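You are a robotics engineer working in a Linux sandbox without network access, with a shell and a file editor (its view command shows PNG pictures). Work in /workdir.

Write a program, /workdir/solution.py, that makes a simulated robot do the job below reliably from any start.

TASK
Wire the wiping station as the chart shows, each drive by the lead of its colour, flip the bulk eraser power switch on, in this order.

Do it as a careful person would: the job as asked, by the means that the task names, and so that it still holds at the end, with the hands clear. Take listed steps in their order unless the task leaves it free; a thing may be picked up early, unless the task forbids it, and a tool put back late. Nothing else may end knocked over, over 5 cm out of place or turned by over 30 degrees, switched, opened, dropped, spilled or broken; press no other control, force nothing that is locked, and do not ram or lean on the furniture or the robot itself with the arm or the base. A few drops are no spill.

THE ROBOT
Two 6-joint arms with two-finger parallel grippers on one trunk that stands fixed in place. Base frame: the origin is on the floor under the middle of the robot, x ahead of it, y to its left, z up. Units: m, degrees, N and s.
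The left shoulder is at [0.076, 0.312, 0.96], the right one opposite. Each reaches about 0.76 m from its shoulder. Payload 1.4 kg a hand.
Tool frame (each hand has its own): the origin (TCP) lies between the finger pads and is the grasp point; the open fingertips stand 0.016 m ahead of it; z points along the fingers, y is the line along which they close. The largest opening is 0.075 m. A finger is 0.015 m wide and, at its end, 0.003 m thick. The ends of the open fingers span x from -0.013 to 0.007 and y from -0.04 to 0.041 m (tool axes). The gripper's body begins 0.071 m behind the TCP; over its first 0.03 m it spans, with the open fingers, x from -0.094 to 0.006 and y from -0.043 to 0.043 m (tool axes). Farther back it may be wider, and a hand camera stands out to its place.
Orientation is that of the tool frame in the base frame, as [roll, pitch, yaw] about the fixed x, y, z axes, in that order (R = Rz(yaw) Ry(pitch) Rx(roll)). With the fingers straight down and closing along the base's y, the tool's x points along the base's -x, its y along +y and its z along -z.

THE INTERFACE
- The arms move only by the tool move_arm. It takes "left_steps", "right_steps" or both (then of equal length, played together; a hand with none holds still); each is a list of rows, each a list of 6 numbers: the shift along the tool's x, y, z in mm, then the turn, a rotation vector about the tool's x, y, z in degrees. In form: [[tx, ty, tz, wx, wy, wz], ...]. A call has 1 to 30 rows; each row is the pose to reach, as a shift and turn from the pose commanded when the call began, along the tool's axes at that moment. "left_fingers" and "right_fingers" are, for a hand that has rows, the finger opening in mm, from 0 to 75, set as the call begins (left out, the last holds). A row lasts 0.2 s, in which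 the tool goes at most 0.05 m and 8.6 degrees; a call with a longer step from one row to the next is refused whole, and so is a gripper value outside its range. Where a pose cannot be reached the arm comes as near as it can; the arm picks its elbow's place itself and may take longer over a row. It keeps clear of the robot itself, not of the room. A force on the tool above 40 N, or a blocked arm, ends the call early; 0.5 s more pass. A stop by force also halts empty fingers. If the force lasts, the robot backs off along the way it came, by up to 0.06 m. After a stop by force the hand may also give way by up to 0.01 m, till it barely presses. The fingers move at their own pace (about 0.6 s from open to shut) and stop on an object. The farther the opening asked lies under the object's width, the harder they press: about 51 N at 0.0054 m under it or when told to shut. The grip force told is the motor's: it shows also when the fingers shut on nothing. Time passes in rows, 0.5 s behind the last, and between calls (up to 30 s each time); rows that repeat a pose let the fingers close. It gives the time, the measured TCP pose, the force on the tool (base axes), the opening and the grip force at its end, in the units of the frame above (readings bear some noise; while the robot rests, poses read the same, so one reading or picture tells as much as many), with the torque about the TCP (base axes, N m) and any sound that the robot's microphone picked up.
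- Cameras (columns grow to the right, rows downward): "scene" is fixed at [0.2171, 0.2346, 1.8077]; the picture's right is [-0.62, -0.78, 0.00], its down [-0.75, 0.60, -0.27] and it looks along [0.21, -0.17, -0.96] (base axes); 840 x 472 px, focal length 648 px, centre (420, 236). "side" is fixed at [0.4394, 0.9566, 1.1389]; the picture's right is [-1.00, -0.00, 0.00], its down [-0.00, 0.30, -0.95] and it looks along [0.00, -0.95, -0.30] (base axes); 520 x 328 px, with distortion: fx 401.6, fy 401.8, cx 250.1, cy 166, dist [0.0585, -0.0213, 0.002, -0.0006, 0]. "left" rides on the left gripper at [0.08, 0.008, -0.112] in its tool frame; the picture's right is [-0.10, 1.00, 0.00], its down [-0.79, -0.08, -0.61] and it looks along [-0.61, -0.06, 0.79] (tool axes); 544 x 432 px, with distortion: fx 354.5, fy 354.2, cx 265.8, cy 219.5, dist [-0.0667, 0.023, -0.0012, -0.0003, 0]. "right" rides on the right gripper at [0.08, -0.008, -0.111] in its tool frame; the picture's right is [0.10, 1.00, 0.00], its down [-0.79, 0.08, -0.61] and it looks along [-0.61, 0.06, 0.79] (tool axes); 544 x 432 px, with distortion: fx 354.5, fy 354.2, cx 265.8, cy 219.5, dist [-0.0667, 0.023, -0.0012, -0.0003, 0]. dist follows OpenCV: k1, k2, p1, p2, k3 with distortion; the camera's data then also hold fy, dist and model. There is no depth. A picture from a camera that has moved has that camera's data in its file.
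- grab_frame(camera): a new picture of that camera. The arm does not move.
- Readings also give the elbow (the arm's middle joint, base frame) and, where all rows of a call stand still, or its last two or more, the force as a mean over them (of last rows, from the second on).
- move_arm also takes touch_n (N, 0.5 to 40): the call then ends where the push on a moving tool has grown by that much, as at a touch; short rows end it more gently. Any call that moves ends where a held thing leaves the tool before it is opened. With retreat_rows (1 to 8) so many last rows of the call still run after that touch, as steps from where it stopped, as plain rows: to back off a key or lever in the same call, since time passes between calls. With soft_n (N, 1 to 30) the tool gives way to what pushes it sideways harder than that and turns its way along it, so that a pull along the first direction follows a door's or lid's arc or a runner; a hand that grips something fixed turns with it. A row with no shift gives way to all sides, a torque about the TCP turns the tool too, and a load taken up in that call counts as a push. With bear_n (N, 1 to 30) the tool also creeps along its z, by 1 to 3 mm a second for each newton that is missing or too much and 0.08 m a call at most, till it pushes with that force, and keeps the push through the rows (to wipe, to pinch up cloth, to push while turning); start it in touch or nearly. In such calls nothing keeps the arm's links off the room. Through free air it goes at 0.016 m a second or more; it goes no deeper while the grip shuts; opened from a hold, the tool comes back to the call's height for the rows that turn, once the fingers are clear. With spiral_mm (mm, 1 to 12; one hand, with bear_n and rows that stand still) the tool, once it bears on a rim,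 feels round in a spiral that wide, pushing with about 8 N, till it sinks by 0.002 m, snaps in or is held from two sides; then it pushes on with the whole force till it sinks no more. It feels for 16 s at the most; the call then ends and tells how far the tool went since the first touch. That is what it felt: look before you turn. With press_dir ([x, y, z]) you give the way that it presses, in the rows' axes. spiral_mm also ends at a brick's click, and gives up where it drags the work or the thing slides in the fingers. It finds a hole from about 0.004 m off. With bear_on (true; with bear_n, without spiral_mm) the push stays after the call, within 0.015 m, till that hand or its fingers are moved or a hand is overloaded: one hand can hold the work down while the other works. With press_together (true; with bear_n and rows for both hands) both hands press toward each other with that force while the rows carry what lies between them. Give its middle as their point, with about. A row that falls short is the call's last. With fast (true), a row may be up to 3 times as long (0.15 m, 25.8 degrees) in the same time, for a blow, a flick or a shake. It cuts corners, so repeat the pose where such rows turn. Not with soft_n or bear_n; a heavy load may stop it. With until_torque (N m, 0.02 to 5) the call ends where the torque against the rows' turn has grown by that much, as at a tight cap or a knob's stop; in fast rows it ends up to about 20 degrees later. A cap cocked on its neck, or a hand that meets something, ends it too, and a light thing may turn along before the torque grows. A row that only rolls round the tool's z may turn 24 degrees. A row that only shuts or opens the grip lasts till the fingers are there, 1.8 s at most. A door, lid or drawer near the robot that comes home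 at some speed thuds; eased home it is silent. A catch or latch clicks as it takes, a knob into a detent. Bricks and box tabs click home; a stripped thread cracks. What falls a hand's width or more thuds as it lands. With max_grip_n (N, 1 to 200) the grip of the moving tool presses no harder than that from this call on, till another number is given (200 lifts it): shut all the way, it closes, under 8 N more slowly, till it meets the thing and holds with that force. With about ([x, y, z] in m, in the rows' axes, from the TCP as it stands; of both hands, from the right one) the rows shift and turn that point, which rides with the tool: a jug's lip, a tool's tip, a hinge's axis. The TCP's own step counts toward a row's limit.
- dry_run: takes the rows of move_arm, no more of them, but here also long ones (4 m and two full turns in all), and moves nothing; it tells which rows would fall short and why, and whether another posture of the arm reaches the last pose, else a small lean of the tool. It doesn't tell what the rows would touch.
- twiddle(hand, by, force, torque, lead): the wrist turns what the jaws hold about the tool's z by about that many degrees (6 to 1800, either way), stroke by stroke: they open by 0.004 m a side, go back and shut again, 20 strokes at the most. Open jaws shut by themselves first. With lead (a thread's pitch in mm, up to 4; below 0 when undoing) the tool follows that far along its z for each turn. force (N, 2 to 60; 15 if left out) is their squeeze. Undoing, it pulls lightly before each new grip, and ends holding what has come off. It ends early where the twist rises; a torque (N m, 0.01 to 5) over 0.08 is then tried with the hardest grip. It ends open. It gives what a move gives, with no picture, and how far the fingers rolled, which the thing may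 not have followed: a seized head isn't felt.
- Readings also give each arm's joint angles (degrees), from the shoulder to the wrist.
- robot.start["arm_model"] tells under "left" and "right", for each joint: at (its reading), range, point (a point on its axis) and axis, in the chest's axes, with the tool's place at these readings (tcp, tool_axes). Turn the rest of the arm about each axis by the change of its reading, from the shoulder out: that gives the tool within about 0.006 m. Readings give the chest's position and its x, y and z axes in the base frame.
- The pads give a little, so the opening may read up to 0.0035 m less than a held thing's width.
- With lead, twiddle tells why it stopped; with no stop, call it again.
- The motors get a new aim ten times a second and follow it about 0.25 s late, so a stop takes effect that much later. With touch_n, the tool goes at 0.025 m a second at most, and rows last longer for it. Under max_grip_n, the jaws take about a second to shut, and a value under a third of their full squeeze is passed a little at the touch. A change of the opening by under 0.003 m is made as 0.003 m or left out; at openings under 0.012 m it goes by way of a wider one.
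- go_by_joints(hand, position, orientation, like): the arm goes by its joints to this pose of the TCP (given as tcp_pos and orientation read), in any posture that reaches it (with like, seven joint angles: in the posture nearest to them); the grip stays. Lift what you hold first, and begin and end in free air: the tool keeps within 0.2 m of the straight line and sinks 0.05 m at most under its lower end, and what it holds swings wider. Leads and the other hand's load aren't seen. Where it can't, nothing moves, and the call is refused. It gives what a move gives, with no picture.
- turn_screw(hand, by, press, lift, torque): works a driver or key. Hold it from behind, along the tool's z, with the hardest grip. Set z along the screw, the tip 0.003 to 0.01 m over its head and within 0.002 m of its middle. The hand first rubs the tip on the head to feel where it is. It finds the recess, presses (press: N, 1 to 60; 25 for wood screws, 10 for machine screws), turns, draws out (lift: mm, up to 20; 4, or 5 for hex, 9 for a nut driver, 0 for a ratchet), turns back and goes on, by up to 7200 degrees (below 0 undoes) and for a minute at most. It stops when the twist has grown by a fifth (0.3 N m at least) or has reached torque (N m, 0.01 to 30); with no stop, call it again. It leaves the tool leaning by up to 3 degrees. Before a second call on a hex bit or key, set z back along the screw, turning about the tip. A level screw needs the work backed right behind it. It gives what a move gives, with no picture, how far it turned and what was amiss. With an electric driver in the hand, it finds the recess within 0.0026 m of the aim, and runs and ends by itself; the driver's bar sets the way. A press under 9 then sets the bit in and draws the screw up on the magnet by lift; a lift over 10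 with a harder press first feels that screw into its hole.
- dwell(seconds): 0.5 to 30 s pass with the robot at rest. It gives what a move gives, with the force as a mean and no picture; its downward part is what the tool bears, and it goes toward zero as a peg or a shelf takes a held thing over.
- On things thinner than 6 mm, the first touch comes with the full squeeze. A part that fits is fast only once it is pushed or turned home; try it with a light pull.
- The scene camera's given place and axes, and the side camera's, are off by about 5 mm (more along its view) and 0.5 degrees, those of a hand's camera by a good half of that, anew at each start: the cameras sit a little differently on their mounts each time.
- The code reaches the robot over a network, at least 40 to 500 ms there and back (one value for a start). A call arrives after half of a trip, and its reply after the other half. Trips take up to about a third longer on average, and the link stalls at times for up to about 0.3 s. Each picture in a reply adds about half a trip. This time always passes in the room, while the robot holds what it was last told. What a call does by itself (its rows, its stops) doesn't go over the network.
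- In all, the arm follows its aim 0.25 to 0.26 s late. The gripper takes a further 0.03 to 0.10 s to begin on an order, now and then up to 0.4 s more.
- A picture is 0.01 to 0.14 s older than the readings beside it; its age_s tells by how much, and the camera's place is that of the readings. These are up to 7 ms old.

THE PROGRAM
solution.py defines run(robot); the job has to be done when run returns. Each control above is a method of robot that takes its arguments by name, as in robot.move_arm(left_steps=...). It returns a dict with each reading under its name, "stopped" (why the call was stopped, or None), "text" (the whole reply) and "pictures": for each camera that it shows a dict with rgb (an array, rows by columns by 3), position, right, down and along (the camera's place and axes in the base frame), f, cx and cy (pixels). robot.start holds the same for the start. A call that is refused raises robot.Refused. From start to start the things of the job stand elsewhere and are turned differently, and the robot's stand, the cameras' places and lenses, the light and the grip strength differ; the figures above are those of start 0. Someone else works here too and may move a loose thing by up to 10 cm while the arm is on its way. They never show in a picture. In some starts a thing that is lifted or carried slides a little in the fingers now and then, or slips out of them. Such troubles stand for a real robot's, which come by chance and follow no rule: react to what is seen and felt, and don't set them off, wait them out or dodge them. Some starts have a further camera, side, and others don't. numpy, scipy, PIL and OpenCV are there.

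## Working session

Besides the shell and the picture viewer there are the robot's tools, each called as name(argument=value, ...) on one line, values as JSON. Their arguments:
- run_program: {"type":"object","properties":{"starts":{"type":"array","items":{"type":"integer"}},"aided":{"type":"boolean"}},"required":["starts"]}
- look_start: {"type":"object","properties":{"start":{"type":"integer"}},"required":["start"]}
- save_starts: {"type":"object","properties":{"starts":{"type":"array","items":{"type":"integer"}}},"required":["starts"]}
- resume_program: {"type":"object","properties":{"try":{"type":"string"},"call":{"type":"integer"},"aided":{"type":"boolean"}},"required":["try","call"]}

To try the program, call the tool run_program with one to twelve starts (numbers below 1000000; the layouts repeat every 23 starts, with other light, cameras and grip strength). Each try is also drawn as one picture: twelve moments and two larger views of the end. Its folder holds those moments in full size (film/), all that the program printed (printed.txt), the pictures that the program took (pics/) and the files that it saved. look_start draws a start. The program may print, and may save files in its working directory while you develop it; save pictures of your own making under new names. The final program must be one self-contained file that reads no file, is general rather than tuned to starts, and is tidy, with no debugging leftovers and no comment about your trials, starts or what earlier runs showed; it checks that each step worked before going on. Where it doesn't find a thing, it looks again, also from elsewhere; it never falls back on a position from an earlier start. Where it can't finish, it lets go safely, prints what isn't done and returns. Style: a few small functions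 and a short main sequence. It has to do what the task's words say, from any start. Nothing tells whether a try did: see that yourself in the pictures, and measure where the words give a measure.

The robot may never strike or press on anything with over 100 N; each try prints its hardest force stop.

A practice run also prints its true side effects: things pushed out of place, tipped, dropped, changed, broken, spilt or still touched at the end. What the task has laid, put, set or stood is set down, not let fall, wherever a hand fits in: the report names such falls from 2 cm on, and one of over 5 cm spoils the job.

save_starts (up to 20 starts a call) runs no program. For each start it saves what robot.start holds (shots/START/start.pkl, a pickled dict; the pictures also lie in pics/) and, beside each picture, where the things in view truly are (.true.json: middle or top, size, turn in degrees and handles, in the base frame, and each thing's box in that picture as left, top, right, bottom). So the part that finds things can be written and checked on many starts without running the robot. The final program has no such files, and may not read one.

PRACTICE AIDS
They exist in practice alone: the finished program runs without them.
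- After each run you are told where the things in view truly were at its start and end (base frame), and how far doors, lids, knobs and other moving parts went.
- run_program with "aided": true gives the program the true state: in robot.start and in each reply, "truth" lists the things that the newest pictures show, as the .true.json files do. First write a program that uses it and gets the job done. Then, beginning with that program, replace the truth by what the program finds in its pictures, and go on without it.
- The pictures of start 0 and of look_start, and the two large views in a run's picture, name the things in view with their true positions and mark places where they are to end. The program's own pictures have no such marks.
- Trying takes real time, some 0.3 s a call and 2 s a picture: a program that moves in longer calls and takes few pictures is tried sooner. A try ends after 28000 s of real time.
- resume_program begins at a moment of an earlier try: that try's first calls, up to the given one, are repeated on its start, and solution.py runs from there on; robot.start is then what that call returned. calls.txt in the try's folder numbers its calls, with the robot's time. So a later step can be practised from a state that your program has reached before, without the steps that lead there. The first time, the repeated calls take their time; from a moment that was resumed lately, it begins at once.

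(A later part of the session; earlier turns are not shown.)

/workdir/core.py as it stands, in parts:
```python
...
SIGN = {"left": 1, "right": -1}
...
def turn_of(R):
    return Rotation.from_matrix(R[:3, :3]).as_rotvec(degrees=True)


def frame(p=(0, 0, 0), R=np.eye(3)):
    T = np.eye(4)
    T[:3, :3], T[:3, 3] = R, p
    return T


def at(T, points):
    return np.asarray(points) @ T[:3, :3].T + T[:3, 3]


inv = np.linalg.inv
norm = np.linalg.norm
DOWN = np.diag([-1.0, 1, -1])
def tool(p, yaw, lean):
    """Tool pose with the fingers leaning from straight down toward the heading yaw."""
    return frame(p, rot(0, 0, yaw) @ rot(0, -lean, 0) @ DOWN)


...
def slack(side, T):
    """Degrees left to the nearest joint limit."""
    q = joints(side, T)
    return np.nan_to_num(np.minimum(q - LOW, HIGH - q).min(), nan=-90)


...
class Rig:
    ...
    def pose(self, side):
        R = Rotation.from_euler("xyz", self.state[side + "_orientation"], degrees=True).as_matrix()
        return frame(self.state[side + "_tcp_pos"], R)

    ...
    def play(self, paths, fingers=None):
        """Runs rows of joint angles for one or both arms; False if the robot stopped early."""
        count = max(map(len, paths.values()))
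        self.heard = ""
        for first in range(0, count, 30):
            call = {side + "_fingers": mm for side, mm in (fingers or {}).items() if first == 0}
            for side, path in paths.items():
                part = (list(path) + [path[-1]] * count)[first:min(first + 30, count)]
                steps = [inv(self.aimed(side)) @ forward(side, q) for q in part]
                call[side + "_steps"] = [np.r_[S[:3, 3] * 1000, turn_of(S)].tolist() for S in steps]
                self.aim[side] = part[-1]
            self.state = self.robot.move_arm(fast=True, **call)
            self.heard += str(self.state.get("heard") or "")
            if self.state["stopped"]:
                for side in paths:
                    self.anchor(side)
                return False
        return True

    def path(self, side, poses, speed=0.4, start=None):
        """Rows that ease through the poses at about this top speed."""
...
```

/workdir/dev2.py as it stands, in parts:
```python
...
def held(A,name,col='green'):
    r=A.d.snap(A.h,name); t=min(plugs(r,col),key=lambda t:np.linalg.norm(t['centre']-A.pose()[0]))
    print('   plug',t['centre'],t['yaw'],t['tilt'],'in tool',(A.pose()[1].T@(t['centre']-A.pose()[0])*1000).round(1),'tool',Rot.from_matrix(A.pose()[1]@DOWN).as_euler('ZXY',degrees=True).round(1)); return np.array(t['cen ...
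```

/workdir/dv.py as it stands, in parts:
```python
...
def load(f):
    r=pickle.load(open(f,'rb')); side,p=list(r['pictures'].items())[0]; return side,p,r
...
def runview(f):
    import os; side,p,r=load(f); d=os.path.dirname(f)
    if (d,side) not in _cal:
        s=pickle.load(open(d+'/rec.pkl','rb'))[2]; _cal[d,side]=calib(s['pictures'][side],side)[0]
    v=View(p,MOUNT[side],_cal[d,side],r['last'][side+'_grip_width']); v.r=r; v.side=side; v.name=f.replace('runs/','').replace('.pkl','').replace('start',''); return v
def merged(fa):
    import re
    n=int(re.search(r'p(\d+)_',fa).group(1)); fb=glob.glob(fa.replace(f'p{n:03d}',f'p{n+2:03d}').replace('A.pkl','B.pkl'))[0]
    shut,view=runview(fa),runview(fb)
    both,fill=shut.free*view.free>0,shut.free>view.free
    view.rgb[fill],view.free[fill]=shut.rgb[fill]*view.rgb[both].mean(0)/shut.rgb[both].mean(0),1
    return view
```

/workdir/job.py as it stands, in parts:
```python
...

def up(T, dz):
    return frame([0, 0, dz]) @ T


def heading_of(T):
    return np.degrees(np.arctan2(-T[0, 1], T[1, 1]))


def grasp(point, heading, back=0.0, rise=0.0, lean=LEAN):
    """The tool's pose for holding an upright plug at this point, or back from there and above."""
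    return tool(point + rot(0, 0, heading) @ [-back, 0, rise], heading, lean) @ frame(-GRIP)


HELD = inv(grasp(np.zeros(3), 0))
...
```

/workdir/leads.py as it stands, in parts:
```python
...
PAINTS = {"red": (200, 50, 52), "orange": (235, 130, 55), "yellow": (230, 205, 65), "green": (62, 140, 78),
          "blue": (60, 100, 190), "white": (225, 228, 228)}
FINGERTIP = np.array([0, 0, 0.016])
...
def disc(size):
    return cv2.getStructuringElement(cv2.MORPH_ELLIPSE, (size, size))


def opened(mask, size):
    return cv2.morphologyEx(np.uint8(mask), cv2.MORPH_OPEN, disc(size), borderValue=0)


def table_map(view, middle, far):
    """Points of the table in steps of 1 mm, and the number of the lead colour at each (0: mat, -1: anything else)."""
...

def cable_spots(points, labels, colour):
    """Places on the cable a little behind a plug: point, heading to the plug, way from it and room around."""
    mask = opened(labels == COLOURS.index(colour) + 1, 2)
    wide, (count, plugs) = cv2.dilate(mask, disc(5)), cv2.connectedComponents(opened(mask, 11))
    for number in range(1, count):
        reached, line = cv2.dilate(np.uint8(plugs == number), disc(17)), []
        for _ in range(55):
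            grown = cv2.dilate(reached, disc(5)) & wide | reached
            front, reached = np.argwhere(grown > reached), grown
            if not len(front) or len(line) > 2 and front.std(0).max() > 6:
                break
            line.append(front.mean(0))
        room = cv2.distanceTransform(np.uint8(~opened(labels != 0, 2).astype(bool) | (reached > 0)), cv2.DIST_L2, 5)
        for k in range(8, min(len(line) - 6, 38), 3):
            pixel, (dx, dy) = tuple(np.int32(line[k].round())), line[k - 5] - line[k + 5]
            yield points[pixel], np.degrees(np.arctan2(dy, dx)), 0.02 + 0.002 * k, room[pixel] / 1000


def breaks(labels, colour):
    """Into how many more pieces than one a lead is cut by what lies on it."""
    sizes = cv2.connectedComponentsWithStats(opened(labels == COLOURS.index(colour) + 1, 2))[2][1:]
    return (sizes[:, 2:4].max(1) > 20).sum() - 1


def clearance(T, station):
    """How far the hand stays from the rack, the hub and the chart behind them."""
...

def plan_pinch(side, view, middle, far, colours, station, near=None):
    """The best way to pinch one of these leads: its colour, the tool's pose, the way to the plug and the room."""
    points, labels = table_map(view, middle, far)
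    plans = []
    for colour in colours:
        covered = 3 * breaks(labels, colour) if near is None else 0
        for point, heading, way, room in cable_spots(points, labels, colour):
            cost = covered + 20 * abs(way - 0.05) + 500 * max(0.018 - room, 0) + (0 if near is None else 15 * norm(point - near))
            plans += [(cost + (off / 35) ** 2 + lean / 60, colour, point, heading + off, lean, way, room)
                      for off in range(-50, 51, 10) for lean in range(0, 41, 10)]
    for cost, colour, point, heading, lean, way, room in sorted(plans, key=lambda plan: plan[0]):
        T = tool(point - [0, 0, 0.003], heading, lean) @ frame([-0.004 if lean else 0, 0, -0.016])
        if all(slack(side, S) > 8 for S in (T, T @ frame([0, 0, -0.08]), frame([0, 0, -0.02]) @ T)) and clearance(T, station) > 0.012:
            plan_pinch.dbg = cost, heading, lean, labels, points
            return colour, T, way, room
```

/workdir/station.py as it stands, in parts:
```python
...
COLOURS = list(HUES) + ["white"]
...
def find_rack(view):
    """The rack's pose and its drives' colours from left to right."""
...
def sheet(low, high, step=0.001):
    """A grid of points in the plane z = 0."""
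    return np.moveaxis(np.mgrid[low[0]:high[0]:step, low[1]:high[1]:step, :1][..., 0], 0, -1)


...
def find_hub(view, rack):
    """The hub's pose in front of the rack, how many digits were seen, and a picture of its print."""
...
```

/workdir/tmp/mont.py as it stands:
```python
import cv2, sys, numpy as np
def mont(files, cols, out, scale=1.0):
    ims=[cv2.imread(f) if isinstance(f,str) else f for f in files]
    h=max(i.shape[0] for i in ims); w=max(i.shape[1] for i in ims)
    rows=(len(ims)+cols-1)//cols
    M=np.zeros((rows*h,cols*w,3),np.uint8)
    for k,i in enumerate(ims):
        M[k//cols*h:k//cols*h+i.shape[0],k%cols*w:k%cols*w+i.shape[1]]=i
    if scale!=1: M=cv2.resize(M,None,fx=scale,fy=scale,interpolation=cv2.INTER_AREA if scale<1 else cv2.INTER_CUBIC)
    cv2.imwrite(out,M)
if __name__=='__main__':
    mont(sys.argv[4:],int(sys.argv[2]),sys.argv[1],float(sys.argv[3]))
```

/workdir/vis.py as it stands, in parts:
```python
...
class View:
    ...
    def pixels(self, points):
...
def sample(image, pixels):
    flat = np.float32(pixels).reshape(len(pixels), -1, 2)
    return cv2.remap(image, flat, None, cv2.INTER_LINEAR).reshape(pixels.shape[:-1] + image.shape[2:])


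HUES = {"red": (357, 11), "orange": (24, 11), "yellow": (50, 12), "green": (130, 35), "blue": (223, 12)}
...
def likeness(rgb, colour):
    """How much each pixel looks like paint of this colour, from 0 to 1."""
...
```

View /workdir/tmp/a.png

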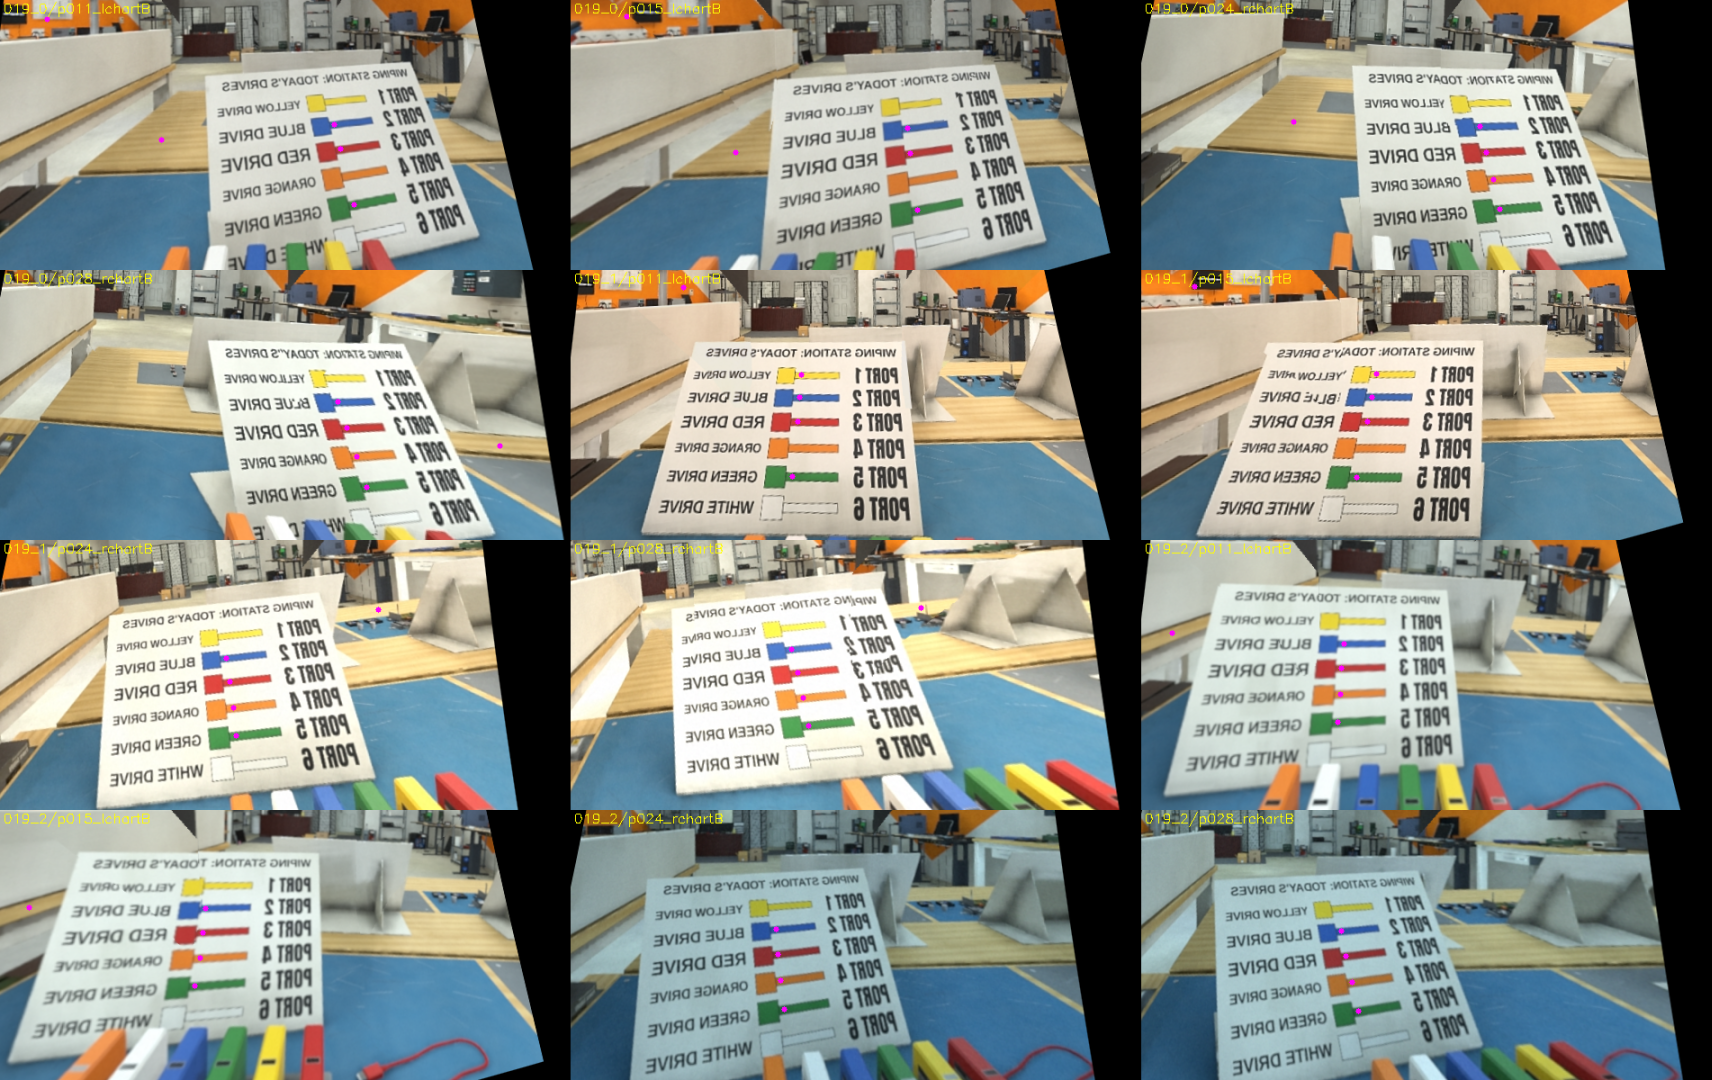

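```bash
cd /workdir && cat > chart.py <<'E'
from station import *


def chart_icons(rgb, colour):
    """The middles of the patches of this colour that have an icon's shape and lie on white paper."""
    count, numbers, sizes, middles = cv2.connectedComponentsWithStats(np.uint8(likeness(rgb, colour) > 0.5))
    paper = likeness(rgb, "white")
    for number in np.flatnonzero((sizes[:, 4] > 200) & (sizes[:, 4] < 2000) & (abs(sizes[:, 2] / sizes[:, 3] - 2.8) < 1.3)):
        grown = [cv2.dilate(np.uint8(numbers == number), np.ones((k, k))) for k in (5, 9)]
        if paper[grown[1] > grown[0]].mean() > 0.7:
            yield (*middles[number], COLOURS.index(colour))


def read_chart(view):
    """The colours of ports 1 to 6, or None. White has a gap in the column, or the end that is not under the title."""
    board = sheet((-0.45, -0.4), (0, 0.55), 0.0015)[..., [2, 1, 0]] * [1, 1, -1] + [0.8, 0, 0.68]
    rgb = sample(view.rgb, view.pixels(board))
    rgb = 200 * rgb / (cv2.morphologyEx(cv2.blur(rgb, (3, 3)), cv2.MORPH_CLOSE, np.ones((15, 75))) + 5)
    read_chart.dbg = rgb, None
    for icons in product(*[chart_icons(rgb, colour) for colour in HUES]):
        icons = np.array(sorted(icons, key=lambda icon: icon[1]))
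        steps = np.diff(icons[:, :2], axis=0)
        step = np.median(steps, 0)
        wide = steps[:, 1] > 1.5 * step[1]
        if wide.sum() > 1 or norm(steps / (1 + wide[:, None]) - step, axis=1).max() > 0.3 * step[1]:
            continue
        letters = lambda place: abs(np.diff(cv2.getRectSubPix(rgb.max(2), (int(2 * step[1]), int(step[1])), tuple(place)))).mean(1).max()
        titled = letters(icons[0, :2] - step) > 0.55 * letters(icons[0, :2] - [2.5 * step[1], 0])
        read_chart.dbg = rgb, np.array([letters(icons[0, :2] - step), letters(icons[-1, :2] + 1.15 * step)]) / letters(icons[0, :2] - [2.5 * step[1], 0])
        order = [COLOURS[int(k)] for k in icons[:, 2]]
        order.insert(wide.argmax() + 1 if wide.any() else 5 * titled, "white")
        return order
E
cat > tmp/c1.py <<'E'
import sys; sys.path.insert(0,'/workdir')
from dv import *
from chart import *
ims=[]
for f in sorted(glob.glob('runs/019_start*/p*chartA.pkl'))+sorted(glob.glob('runs/017_start*/p*chart.pkl')):
    v=merged(f) if 'A.pkl' in f else runview(f); r=read_chart(v); rgb,d=read_chart.dbg
    print(v.name,r and ''.join(c[0] for c in r),d,'' if r else [len(list(chart_icons(rgb,c))) for c in HUES],end=' | ')
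    im=np.uint8(rgb[...,::-1].clip(0,255)).copy()
    cv2.putText(im,v.name,(3,14),0,.5,(0,0,255),1)
    if not r: ims.append(im)
if ims: mont(ims[:9],3,'tmp/a.png',0.9)
E
python3 tmp/c1.py
```

```text
019_0/p011_lchartB ybrogw [1.1693 0.2253]  | 019_0/p015_lchartB ybrogw [1.1912 0.1511]  | 019_0/p024_rchartB ybrogw [0.8215 0.1592]  | 019_0/p028_rchartB ybrogw [0.8701 0.124 ]  | 019_1/p011_lchartB ybrogw [0.9685 0.1937]  | 019_1/p015_lchartB ybrogw [1.3253 0.3495]  | 019_1/p024_rchartB ybrogw [1.1491 0.1775]  | 019_1/p028_rchartB ybrogw [0.8309 0.1381]  | 019_2/p011_lchartB ybrogw [1.2122 0.1196]  | 019_2/p015_lchartB None None [1, 1, 1, 1, 1] | 019_2/p024_rchartB ybrogw [0.9767 0.1635]  | 019_2/p028_rchartB ybrogw [0.8316 0.1556]  | 019_3/p011_lchartB ybrogw [1.0665 0.1696]  | 019_3/p015_lchartB ybrogw [0.9493 0.1147]  | 019_3/p024_rchartB ybrogw [0.8819 0.1785]  | 019_4/p011_lchartB ybrogw [0.914  0.2279]  | 019_4/p015_lchartB ybrogw [0.977  0.2785]  | 019_4/p024_rchartB ybrogw [0.799  0.1559]  | 019_4/p028_rchartB None None [1, 1, 0, 2, 3] | 019_5/p011_lchartB ybrogw [0.8627 0.2314]  | 019_5/p015_lchartB ybrogw [0.9759 0.196 ]  | 019_5/p024_rchartB ybrogw [1.2534 0.1789]  | 019_6/p011_lchartB ybrogw [0.9829 0.1888]  | 019_7/p011_lchartB ybrogw [1.2209 0.1854]  | 019_7/p015_lchartB ybrogw [0.9047 0.1445]  | 019_7/p024_rchartB None None [1, 1, 0, 1, 1] | 019_7/p028_rchartB None None [0, 1, 0, 1, 0] | 017_0/p011_lchart ybrogw [1.3918 0.2408]  | 017_0/p022_rchart ybrogw [0.9166 0.2044]  | 017_1/p011_lchart None None [1, 1, 0, 1, 1] | 017_1/p022_rchart None None [2, 1, 1, 1, 1] | 017_10/p011_lchart ybrogw [1.5009 0.2244]  | 017_10/p022_rchart ybrogw [1.3239 0.2781]  | 017_11/p016_lchart None None [1, 1, 2, 1, 1] | 017_11/p027_rchart None None [1, 1, 1, 1, 1] | 017_2/p016_lchart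 None None [1, 1, 0, 1, 2] | 017_2/p027_rchart None None [1, 1, 1, 1, 2] | 017_3/p011_lchart None None [1, 2, 0, 1, 2] | 017_3/p022_rchart None None [1, 2, 1, 1, 2] | 017_4/p011_lchart ybrogw [2.1866 0.5165]  | 017_4/p022_rchart None None [2, 1, 1, 2, 3] | 017_5/p011_lchart ybrogw [4.1335 1.1833]  | 017_5/p022_rchart None None [1, 1, 3, 1, 1] | 017_6/p011_lchart ybrogw [4.8194 0.6599]  | 017_6/p022_rchart ybrogw [1.6819 0.3193]  | 017_7/p011_lchart ybrogw [1.3966 0.1734]  | 017_7/p022_rchart None None [0, 1, 0, 1, 0] | 017_8/p011_lchart ybrogw [1.3844 0.1916]  | 017_8/p022_rchart None None [1, 1, 0, 1, 2] | 017_9/p011_lchart ybrogw [1.4108 0.2958]  | 017_9/p022_rchart ybrogw [0.9375 0.1567]  | 
```

View /workdir/tmp/a.png

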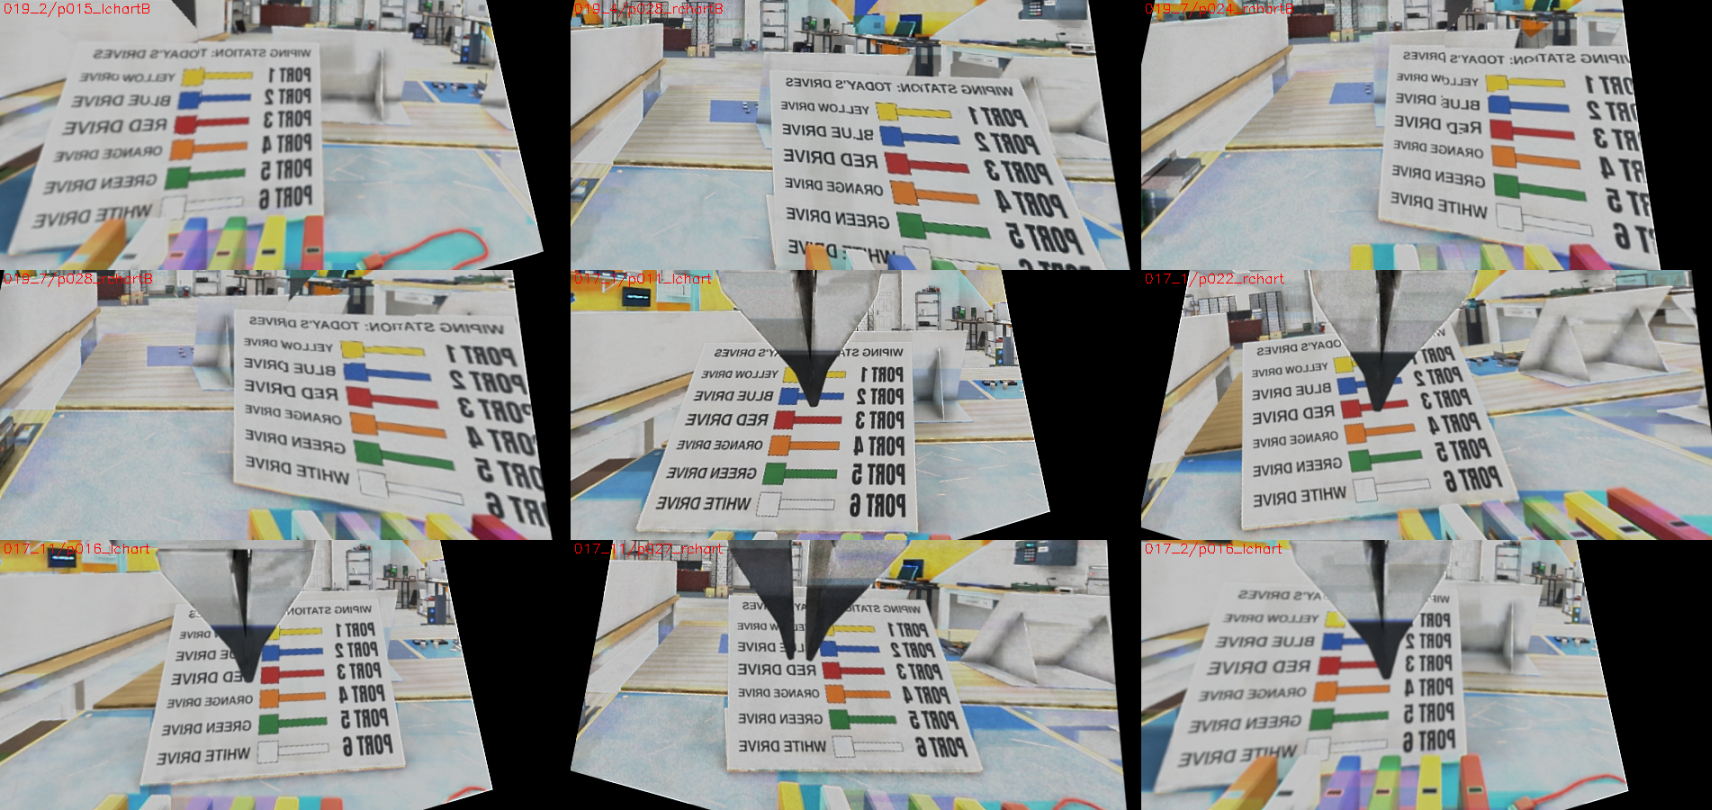

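```bash
cd /workdir && sed -i 's/abs(sizes\[:, 2\] \/ sizes\[:, 3\] - 2.8) < 1.3/sizes[:, 2] > 1.5 * sizes[:, 3]/; s/max() > 0.3 \* step\[1\]/max() > 0.45 * step[1]/' chart.py && python3 tmp/c1.py | tr '|' '\n' | awk '{print substr($1,1,3),$2}' | sort | uniq -c
cat > tmp/k1.py <<'E'
import sys; sys.path.insert(0,'/workdir')
from job import *
print('catcher slack vs heading (left arm): grasp lean 50/54/60, near look, far look')
for P in ([.39,.03,.87],[.39,.08,.87],[.39,-.02,.87],[.35,.03,.88],[.43,.03,.88]):
  print(P)
  for nm,f in (('g50',lambda h:grasp(P,h,lean=50)),('g60',lambda h:grasp(P,h,lean=60)),('near',lambda h:grasp(P,h,.04,.06,45)),('far',lambda h:grasp(P,h,.09,.07,33))):
    print('  ',nm.ljust(5),*[f"{slack('left',f(h)):4.0f}" for h in range(-150,76,15)])
print('        ',*[f"{h:4d}" for h in range(-150,76,15)])
print('holder slack')
for z in (1.12,1.15,1.18):
  for lean in (50,60,70):
    print(z,lean,*[f"{slack('left',tool([.37,.03,z],h,lean)):4.0f}" for h in range(-150,76,15)])
E
python3 tmp/k1.py
```

```text
      1  
      4 017 None
     20 017 ybrogw
     27 019 ybrogw
catcher slack vs heading (left arm): grasp lean 50/54/60, near look, far look
[0.39, 0.03, 0.87]
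   g50    -26   -2   19   39   44   51   45   41   42   46   51   43   37   14   -7  -90
   g60    -90  -14   11   29   35   43   35   32   32   36   43   33   28    4  -21  -90
   near   -90  -20    5   27   47   55   50   46   47   52   53   42   22   -1  -30  -90
   far    -90  -90    0   17   32   44   52   52   53   50   41   28   13   -4  -90  -90
[0.39, 0.08, 0.87]
   g50    -24   -9    9   32   41   48   40   35   34   37   43   45   39   20   -0  -17
   g60    -40  -20   -1   26   31   40   31   26   25   28   35   35   29   12  -11  -27
   near   -90  -20    0   20   40   51   47   41   40   44   51   47   30   10   -9  -32
   far    -90  -21   -2   13   27   39   48   48   47   50   44   33   20    6  -10  -90
[0.39, -0.02, 0.87]
   g50    -90   -1   27   40   48   57   51   49   51   56   49   41   30    2  -90  -90
   g60    -90  -14   22   30   39   48   41   39   41   47   40   31   26   -9  -90  -90
   near   -90  -90    8   32   50   59   56   53   55   61   51   35   11  -22  -90  -90
   far    -90  -90    1   20   35   47   54   57   55   48   37   22    3  -90  -90  -90
[0.35, 0.03, 0.88]
   g50    -15    2   23   39   46   43   38   35   37   41   48   41   29    7  -11  -25
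   g60    -26   -9   15   29   36   35   28   25   27   32   39   30   22   -3  -21  -90
   near   -32   -9   10   30   48   52   45   42   44   49   50   35   16   -4  -25  -90
   far    -90  -11    5   20   32   43   50   48   50   45   36   23    9   -6  -29  -90
[0.43, 0.03, 0.88]
   g50    -90  -23   10   37   43   52   54   51   50   53   54   45   39   15  -14  -90
   g60    -90  -90    3   28   34   45   45   40   40   43   47   35   29   10  -90  -90
   near   -90  -90   -9   18   40   54   60   55   55   59   56   43   22   -4  -90  -90
   far    -90  -90  -18    8   25   39   49   54   54   50   41   28   12  -11  -90  -90
         -150 -135 -120 -105  -90  -75  -60  -45  -30  -15    0   15   30   45   60   75
holder slack
1.12 50  -90  -90  -90   -9   16   31   39   42   41   36   25    6  -90  -90  -90  -90
1.12 60  -90  -90  -90    1   30   47   55   58   58   52   40   18  -20  -90  -90  -90
1.12 70  -90  -90  -90    9   28   43   62   63   63   52   35   23  -18  -90  -90  -90
1.15 50  -90  -90  -90  -90    6   22   31   35   34   28   16   -7  -90  -90  -90  -90
1.15 60  -90  -90  -90  -12   22   40   48   52   51   45   33    9  -90  -90  -90  -90
1.15 70  -90  -90  -90    0   28   43   62   68   68   52   35   23  -90  -90  -90  -90
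1.18 50  -90  -90  -90  -90  -90   12   22   26   25   19    4  -90  -90  -90  -90  -90
1.18 60  -90  -90  -90  -90   13   32   41   44   43   38   25   -3  -90  -90  -90  -90
1.18 70  -90  -90  -90  -13   28   43   59   62   61   52   35   17  -90  -90  -90  -90
```

```bash
cd /workdir && grep -rhi "short" runs/0*/printed.txt runs/0*/log.txt runs/0*/calls.txt 2>/dev/null | cut -c1-260 | head -5; cat > tmp/k2.py <<'E'
import sys; sys.path.insert(0,'/workdir')
from dv import *
from job import *
for f in sorted(glob.glob('runs/019_start*/p*held.pkl')):
    v=runview(f); T=v.hand; P=T@HELD
    h=heading_of(P); print(v.name, 'tilt of nominal plug by readings',turn_of(frame(R=rot(0,0,-h))@P).round(1),'w',v.r['last'][v.side+'_grip_width'])
def recs(f):
    F=open(f,'rb')
    while 1:
        try: yield pickle.load(F)
        except EOFError: return
for f in glob.glob('runs/00[3-6]*/rec.pkl')+glob.glob('runs/01*/rec.pkl'):
  try:
    for x in recs(f):
        r=x[2]
        if 'short' in r.get('text','') and x[0]=='move_arm': print(f,r['stopped'],'|',[l for l in r['text'].split('\n') if 'short' in l][0][:250]); break
  except Exception as e: pass
E
python3 tmp/k2.py
```

```text
019_0/p057_rheld tilt of nominal plug by readings [0.3 0.8 0. ] w 0.0161
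019_1/p053_lheld tilt of nominal plug by readings [0.3 0.3 0. ] w 0.0156
019_3/p058_lheld tilt of nominal plug by readings [-0.   0.3 -0. ] w 0.0158
019_3/p075_rheld tilt of nominal plug by readings [-0.1  0.6 -0. ] w 0.0
019_4/p059_rheld tilt of nominal plug by readings [0.1 0.8 0. ] w 0.0161
019_4/p084_lheld tilt of nominal plug by readings [-0.1  0.3 -0. ] w 0.0
019_5/p056_lheld tilt of nominal plug by readings [0.1 1.  0. ] w 0.0163
019_6/p038_rheld tilt of nominal plug by readings [0.4 0.7 0. ] w 0.0163
runs/016_start6/rec.pkl None | right hand out of reach, approached as far as the arm can: row 8 (row 8: the arm would meet the robot's body; short by 0.005 m and 2.0 degrees)
```

```bash
cd /workdir && python3 - <<'E'
import re
s=open('leads.py').read()
a=s.index('def cable_spots'); b=s.index('def breaks')
s=s[:a]+'''def cable_spots(labels, colour):
    """Places on a cable: the pixel, the heading away from the nearer plug, the way to that plug and the room beside it."""
    mask, taken = opened(labels == COLOURS.index(colour) + 1, 2), np.argwhere(opened(labels != 0, 2))
    wide, reached, way = cv2.dilate(mask, disc(5)), cv2.dilate(opened(mask, 11), disc(17)), np.full(mask.shape, 0.02)
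    for _ in range(70):
        way += 0.002 * (1 - reached)
        reached |= cv2.dilate(reached, disc(5)) & wide
    own = np.argwhere(mask)
    for pixel in own[way[mask > 0] > 0.035][::16]:
        piece = own[norm(own - pixel, axis=1) < 12]
        offsets = piece - piece.mean(0)
        sizes, axes = np.linalg.eigh(offsets.T @ offsets / len(piece))
        if sizes[0] > 4 or sizes[1] < 30:
            continue
        along = axes[:, 1] * (1 if offsets @ axes[:, 1] @ way[tuple(piece.T)] > 0 else -1)
        aside, ahead = abs((taken - piece.mean(0)) @ axes).T
        room = aside[(ahead < 16) & (aside > 4.5 + ahead / 4)].min(initial=40)
        yield tuple(np.int32(piece.mean(0).round())), np.degrees(np.arctan2(*along[::-1])), way[tuple(pixel)], room / 1000


'''+s[b:]
a=s.index('def plan_pinch')
s=s[:a]+'''Pinch = namedtuple("Pinch", "colour pose way room lead")


def plan_pinch(side, view, middle, colours, station):
    """The best pinch: just behind a plug that lies on the camera's side, or else anywhere (its way is None)."""
    points, labels = table_map(view, middle, 0.25)
    plans = []
    for colour in colours:
        covered = 3 * breaks(labels, colour)
        for pixel, heading, way, room in cable_spots(labels, colour):
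            cost = covered + 500 * max(0.02 - room, 0) + 5 * points[pixel][0]
            for off, lean, flip in product(range(-40, 41, 10), range(0, 41, 10), (0, 180)):
                good = 0.045 < way < 0.1 and not flip
                plans.append((cost + (off / 30) ** 2 + lean / 60 + (15 * abs(way - 0.06) if good else 8),
                              colour, pixel, heading + off + flip, lean, way if good else None, room))
    for cost, colour, pixel, heading, lean, way, room in sorted(plans, key=lambda plan: plan[0])[:6000]:
        T = tool(points[pixel] - [0, 0, 0.003], heading, lean) @ frame([-0.004 if lean else 0, 0, -0.016])
        if clearance(T, station) > 0.012 and all(slack(side, up(T, dz)) > 8 for dz in (0, -0.03, 0.07)):
            plan_pinch.dbg = cost, heading, lean, labels, points
            return Pinch(colour, T, way, room, points[labels == COLOURS.index(colour) + 1])


def aim_pinch(view, plan):
    """The planned pose put right over the cable; None if the lead does not lie there any more."""
    spot = at(plan.pose, FINGERTIP)
    points, labels = table_map(view, spot + [0, 0, 0.003], 0.14)
    cable = points[opened(labels == COLOURS.index(plan.colour) + 1, 2) > 0]
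    if len(cable) < 100 or np.percentile(cKDTree(plan.lead).query(cable)[0], 80) > 0.025:
        return None
    nearest = cable[norm(cable - spot, axis=1).argmin()]
    shift = (cable[norm(cable - nearest, axis=1) < 0.007].mean(0) - spot) * [1, 1, 0]
    return frame(shift) @ plan.pose if norm(shift) < 0.025 else None
'''
s=s.replace("from station import *\n","from station import *\nfrom collections import namedtuple\nfrom scipy.spatial import cKDTree\n")
open('leads.py','w').write(s)
s=open('core.py').read()
s=s.replace('''inv = np.linalg.inv
''','''def up(T, dz):
    return frame([0, 0, dz]) @ T


inv = np.linalg.inv
''').replace('if self.state["stopped"]:','if self.state["stopped"] or "out of reach" in self.state["text"]:')
open('core.py','w').write(s)
E
cat > tmp/l3.py <<'E'
import sys; sys.path.insert(0,'/workdir')
from dv import *
from leads import *
ims=[]; PAL=np.uint8([(90,60,40)]+[PAINTS[c][::-1] for c in COLOURS]+[(0,0,0)])
for d in sorted(glob.glob('runs/019_start*')):
    v=merged(glob.glob(d+'/p*overA.pkl')[0]); s=SIGN[v.side]
    sv=merged(glob.glob(d+f'/p*_{v.side[0]}surveyA.pkl')[0]); rack,o,q=find_rack(sv); hub,_,_=find_hub(sv,rack)
    todo=list(COLOURS); im=None
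    while 1:
        t=time.time(); p=plan_pinch(v.side,v,[.52,.04+.23*s,hub[2,3]-.026],todo,(rack,hub))
        if not p: print('none',round(time.time()-t,1)); break
        cost,h,lean,labels,points=plan_pinch.dbg
        if im is None: im=PAL[labels].copy()
        print(d[-6:],p.colour,p.pose[:3,3],round(heading_:=h),lean,p.way,p.room.round(3),round(cost,2),round(time.time()-t,1)); todo.remove(p.colour)
        px=lambda P:tuple(int(a) for a in ((P-points[0,0])[1::-1]*1000))
        cv2.arrowedLine(im,px(at(p.pose,[0.03,0,.016])),px(at(p.pose,FINGERTIP)),(255,0,255),2)
        hv=runview(glob.glob(d+'/p*hover.pkl')[0]); T=aim_pinch(hv,p); print('     hover',None if T is None else (T-p.pose)[:3,3])
    ims.append(im[::-1,::-1].copy())
mont(ims,4,'tmp/a.png',0.8)
E
python3 tmp/l3.py
```

```text
start0 red [0.542  0.332  0.7544] 108 0 0.06000000000000003 0.035 2.71 0.7
     hover [0.0039 0.0014 0.    ]
start0 green [0.474  0.29   0.7544] 22 0 0.09800000000000006 0.02 2.94 0.4
     hover [ 0.0017 -0.0063  0.    ]
start0 yellow [0.367  0.361  0.7544] 99 0 0.06000000000000003 0.04 4.84 0.3
     hover None
none 0.2
start1 white [ 0.391  -0.249   0.7601] -78 0 0.05800000000000003 0.04 1.98 0.6
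     hover [-0.0109  0.0002  0.    ]
start1 orange [ 0.521  -0.219   0.7601] -75 0 0.06000000000000003 0.04 8.6 0.7
     hover [-0.0132 -0.0013  0.    ]
start1 blue [ 0.5942 -0.1965  0.7605] 62 20 None 0.02 11.42 0.5
     hover None
none 0.2
start2 green [0.47   0.302  0.7643] 109 0 0.06000000000000003 0.04 2.46 0.4
     hover [-0.0097 -0.0058  0.    ]
start2 yellow [0.378  0.233  0.7643] 104 0 0.08200000000000005 0.024 5.33 0.3
     hover [-0.0079 -0.0028  0.    ]
start2 red [0.6833 0.3226 0.7631] 38 40 0.06000000000000003 0.04 8.11 0.4
     hover [-0.0086 -0.005   0.    ]
none 0.2
start3 white [ 0.359  -0.234   0.7576] -82 0 0.05800000000000003 0.028 1.82 0.6
     hover [0.0033 0.0004 0.    ]
start3 orange [ 0.46   -0.198   0.7576] -78 0 0.06000000000000003 0.04 2.3 0.4
     hover [0.0019 0.0015 0.    ]
start3 blue [ 0.6202 -0.2066  0.7564] -49 40 0.06800000000000003 0.04 4.02 0.3
     hover None
none 0.2
start4 yellow [0.356  0.343  0.7519] 84 0 0.06000000000000003 0.039 1.78 0.6
     hover None
start4 red [0.563  0.337  0.7519] 86 0 0.06000000000000003 0.04 2.82 0.4
     hover [0.0076 0.0003 0.    ]
start4 green [0.45   0.353  0.7519] 92 0 0.06000000000000003 0.034 5.25 0.4
     hover [ 0.005 -0.     0.   ]
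none 0.3
start5 white [ 0.372  -0.236   0.7515] -95 0 0.05800000000000003 0.04 1.89 0.6
     hover [ 0.0045 -0.0002  0.    ]
start5 orange [ 0.482  -0.24    0.7515] -85 0 0.06000000000000003 0.04 2.41 0.4
     hover [0.0062 0.0033 0.    ]
start5 blue [ 0.562  -0.24    0.7515] -92 0 0.06000000000000003 0.024 2.81 0.3
     hover [0.0068 0.0003 0.    ]
none 0.2
start6 yellow [0.378  0.295  0.7607] 87 0 0.05600000000000003 0.04 1.95 0.7
     hover [-0.001  0.     0.   ]
start6 green [0.481  0.351  0.7607] 111 0 0.06000000000000003 0.04 2.41 0.4
     hover [ 0.0026 -0.0167  0.    ]
start6 red [0.6294 0.3347 0.7595] 60 40 0.09600000000000006 0.04 5.37 0.5
     hover None
none 0.2
start7 white [ 0.376  -0.239   0.7694] -82 0 0.06000000000000003 0.029 1.88 0.5
     hover [0.0074 0.0003 0.    ]
start7 orange [ 0.497  -0.246   0.7694] -84 0 0.06000000000000003 0.03 2.49 0.5
     hover [0.0019 0.0002 0.    ]
start7 blue [ 0.5953 -0.2193  0.7682] -68 40 0.07400000000000004 0.04 11.64 0.4
     hover [-0.0025  0.0004  0.    ]
none 0.1
```

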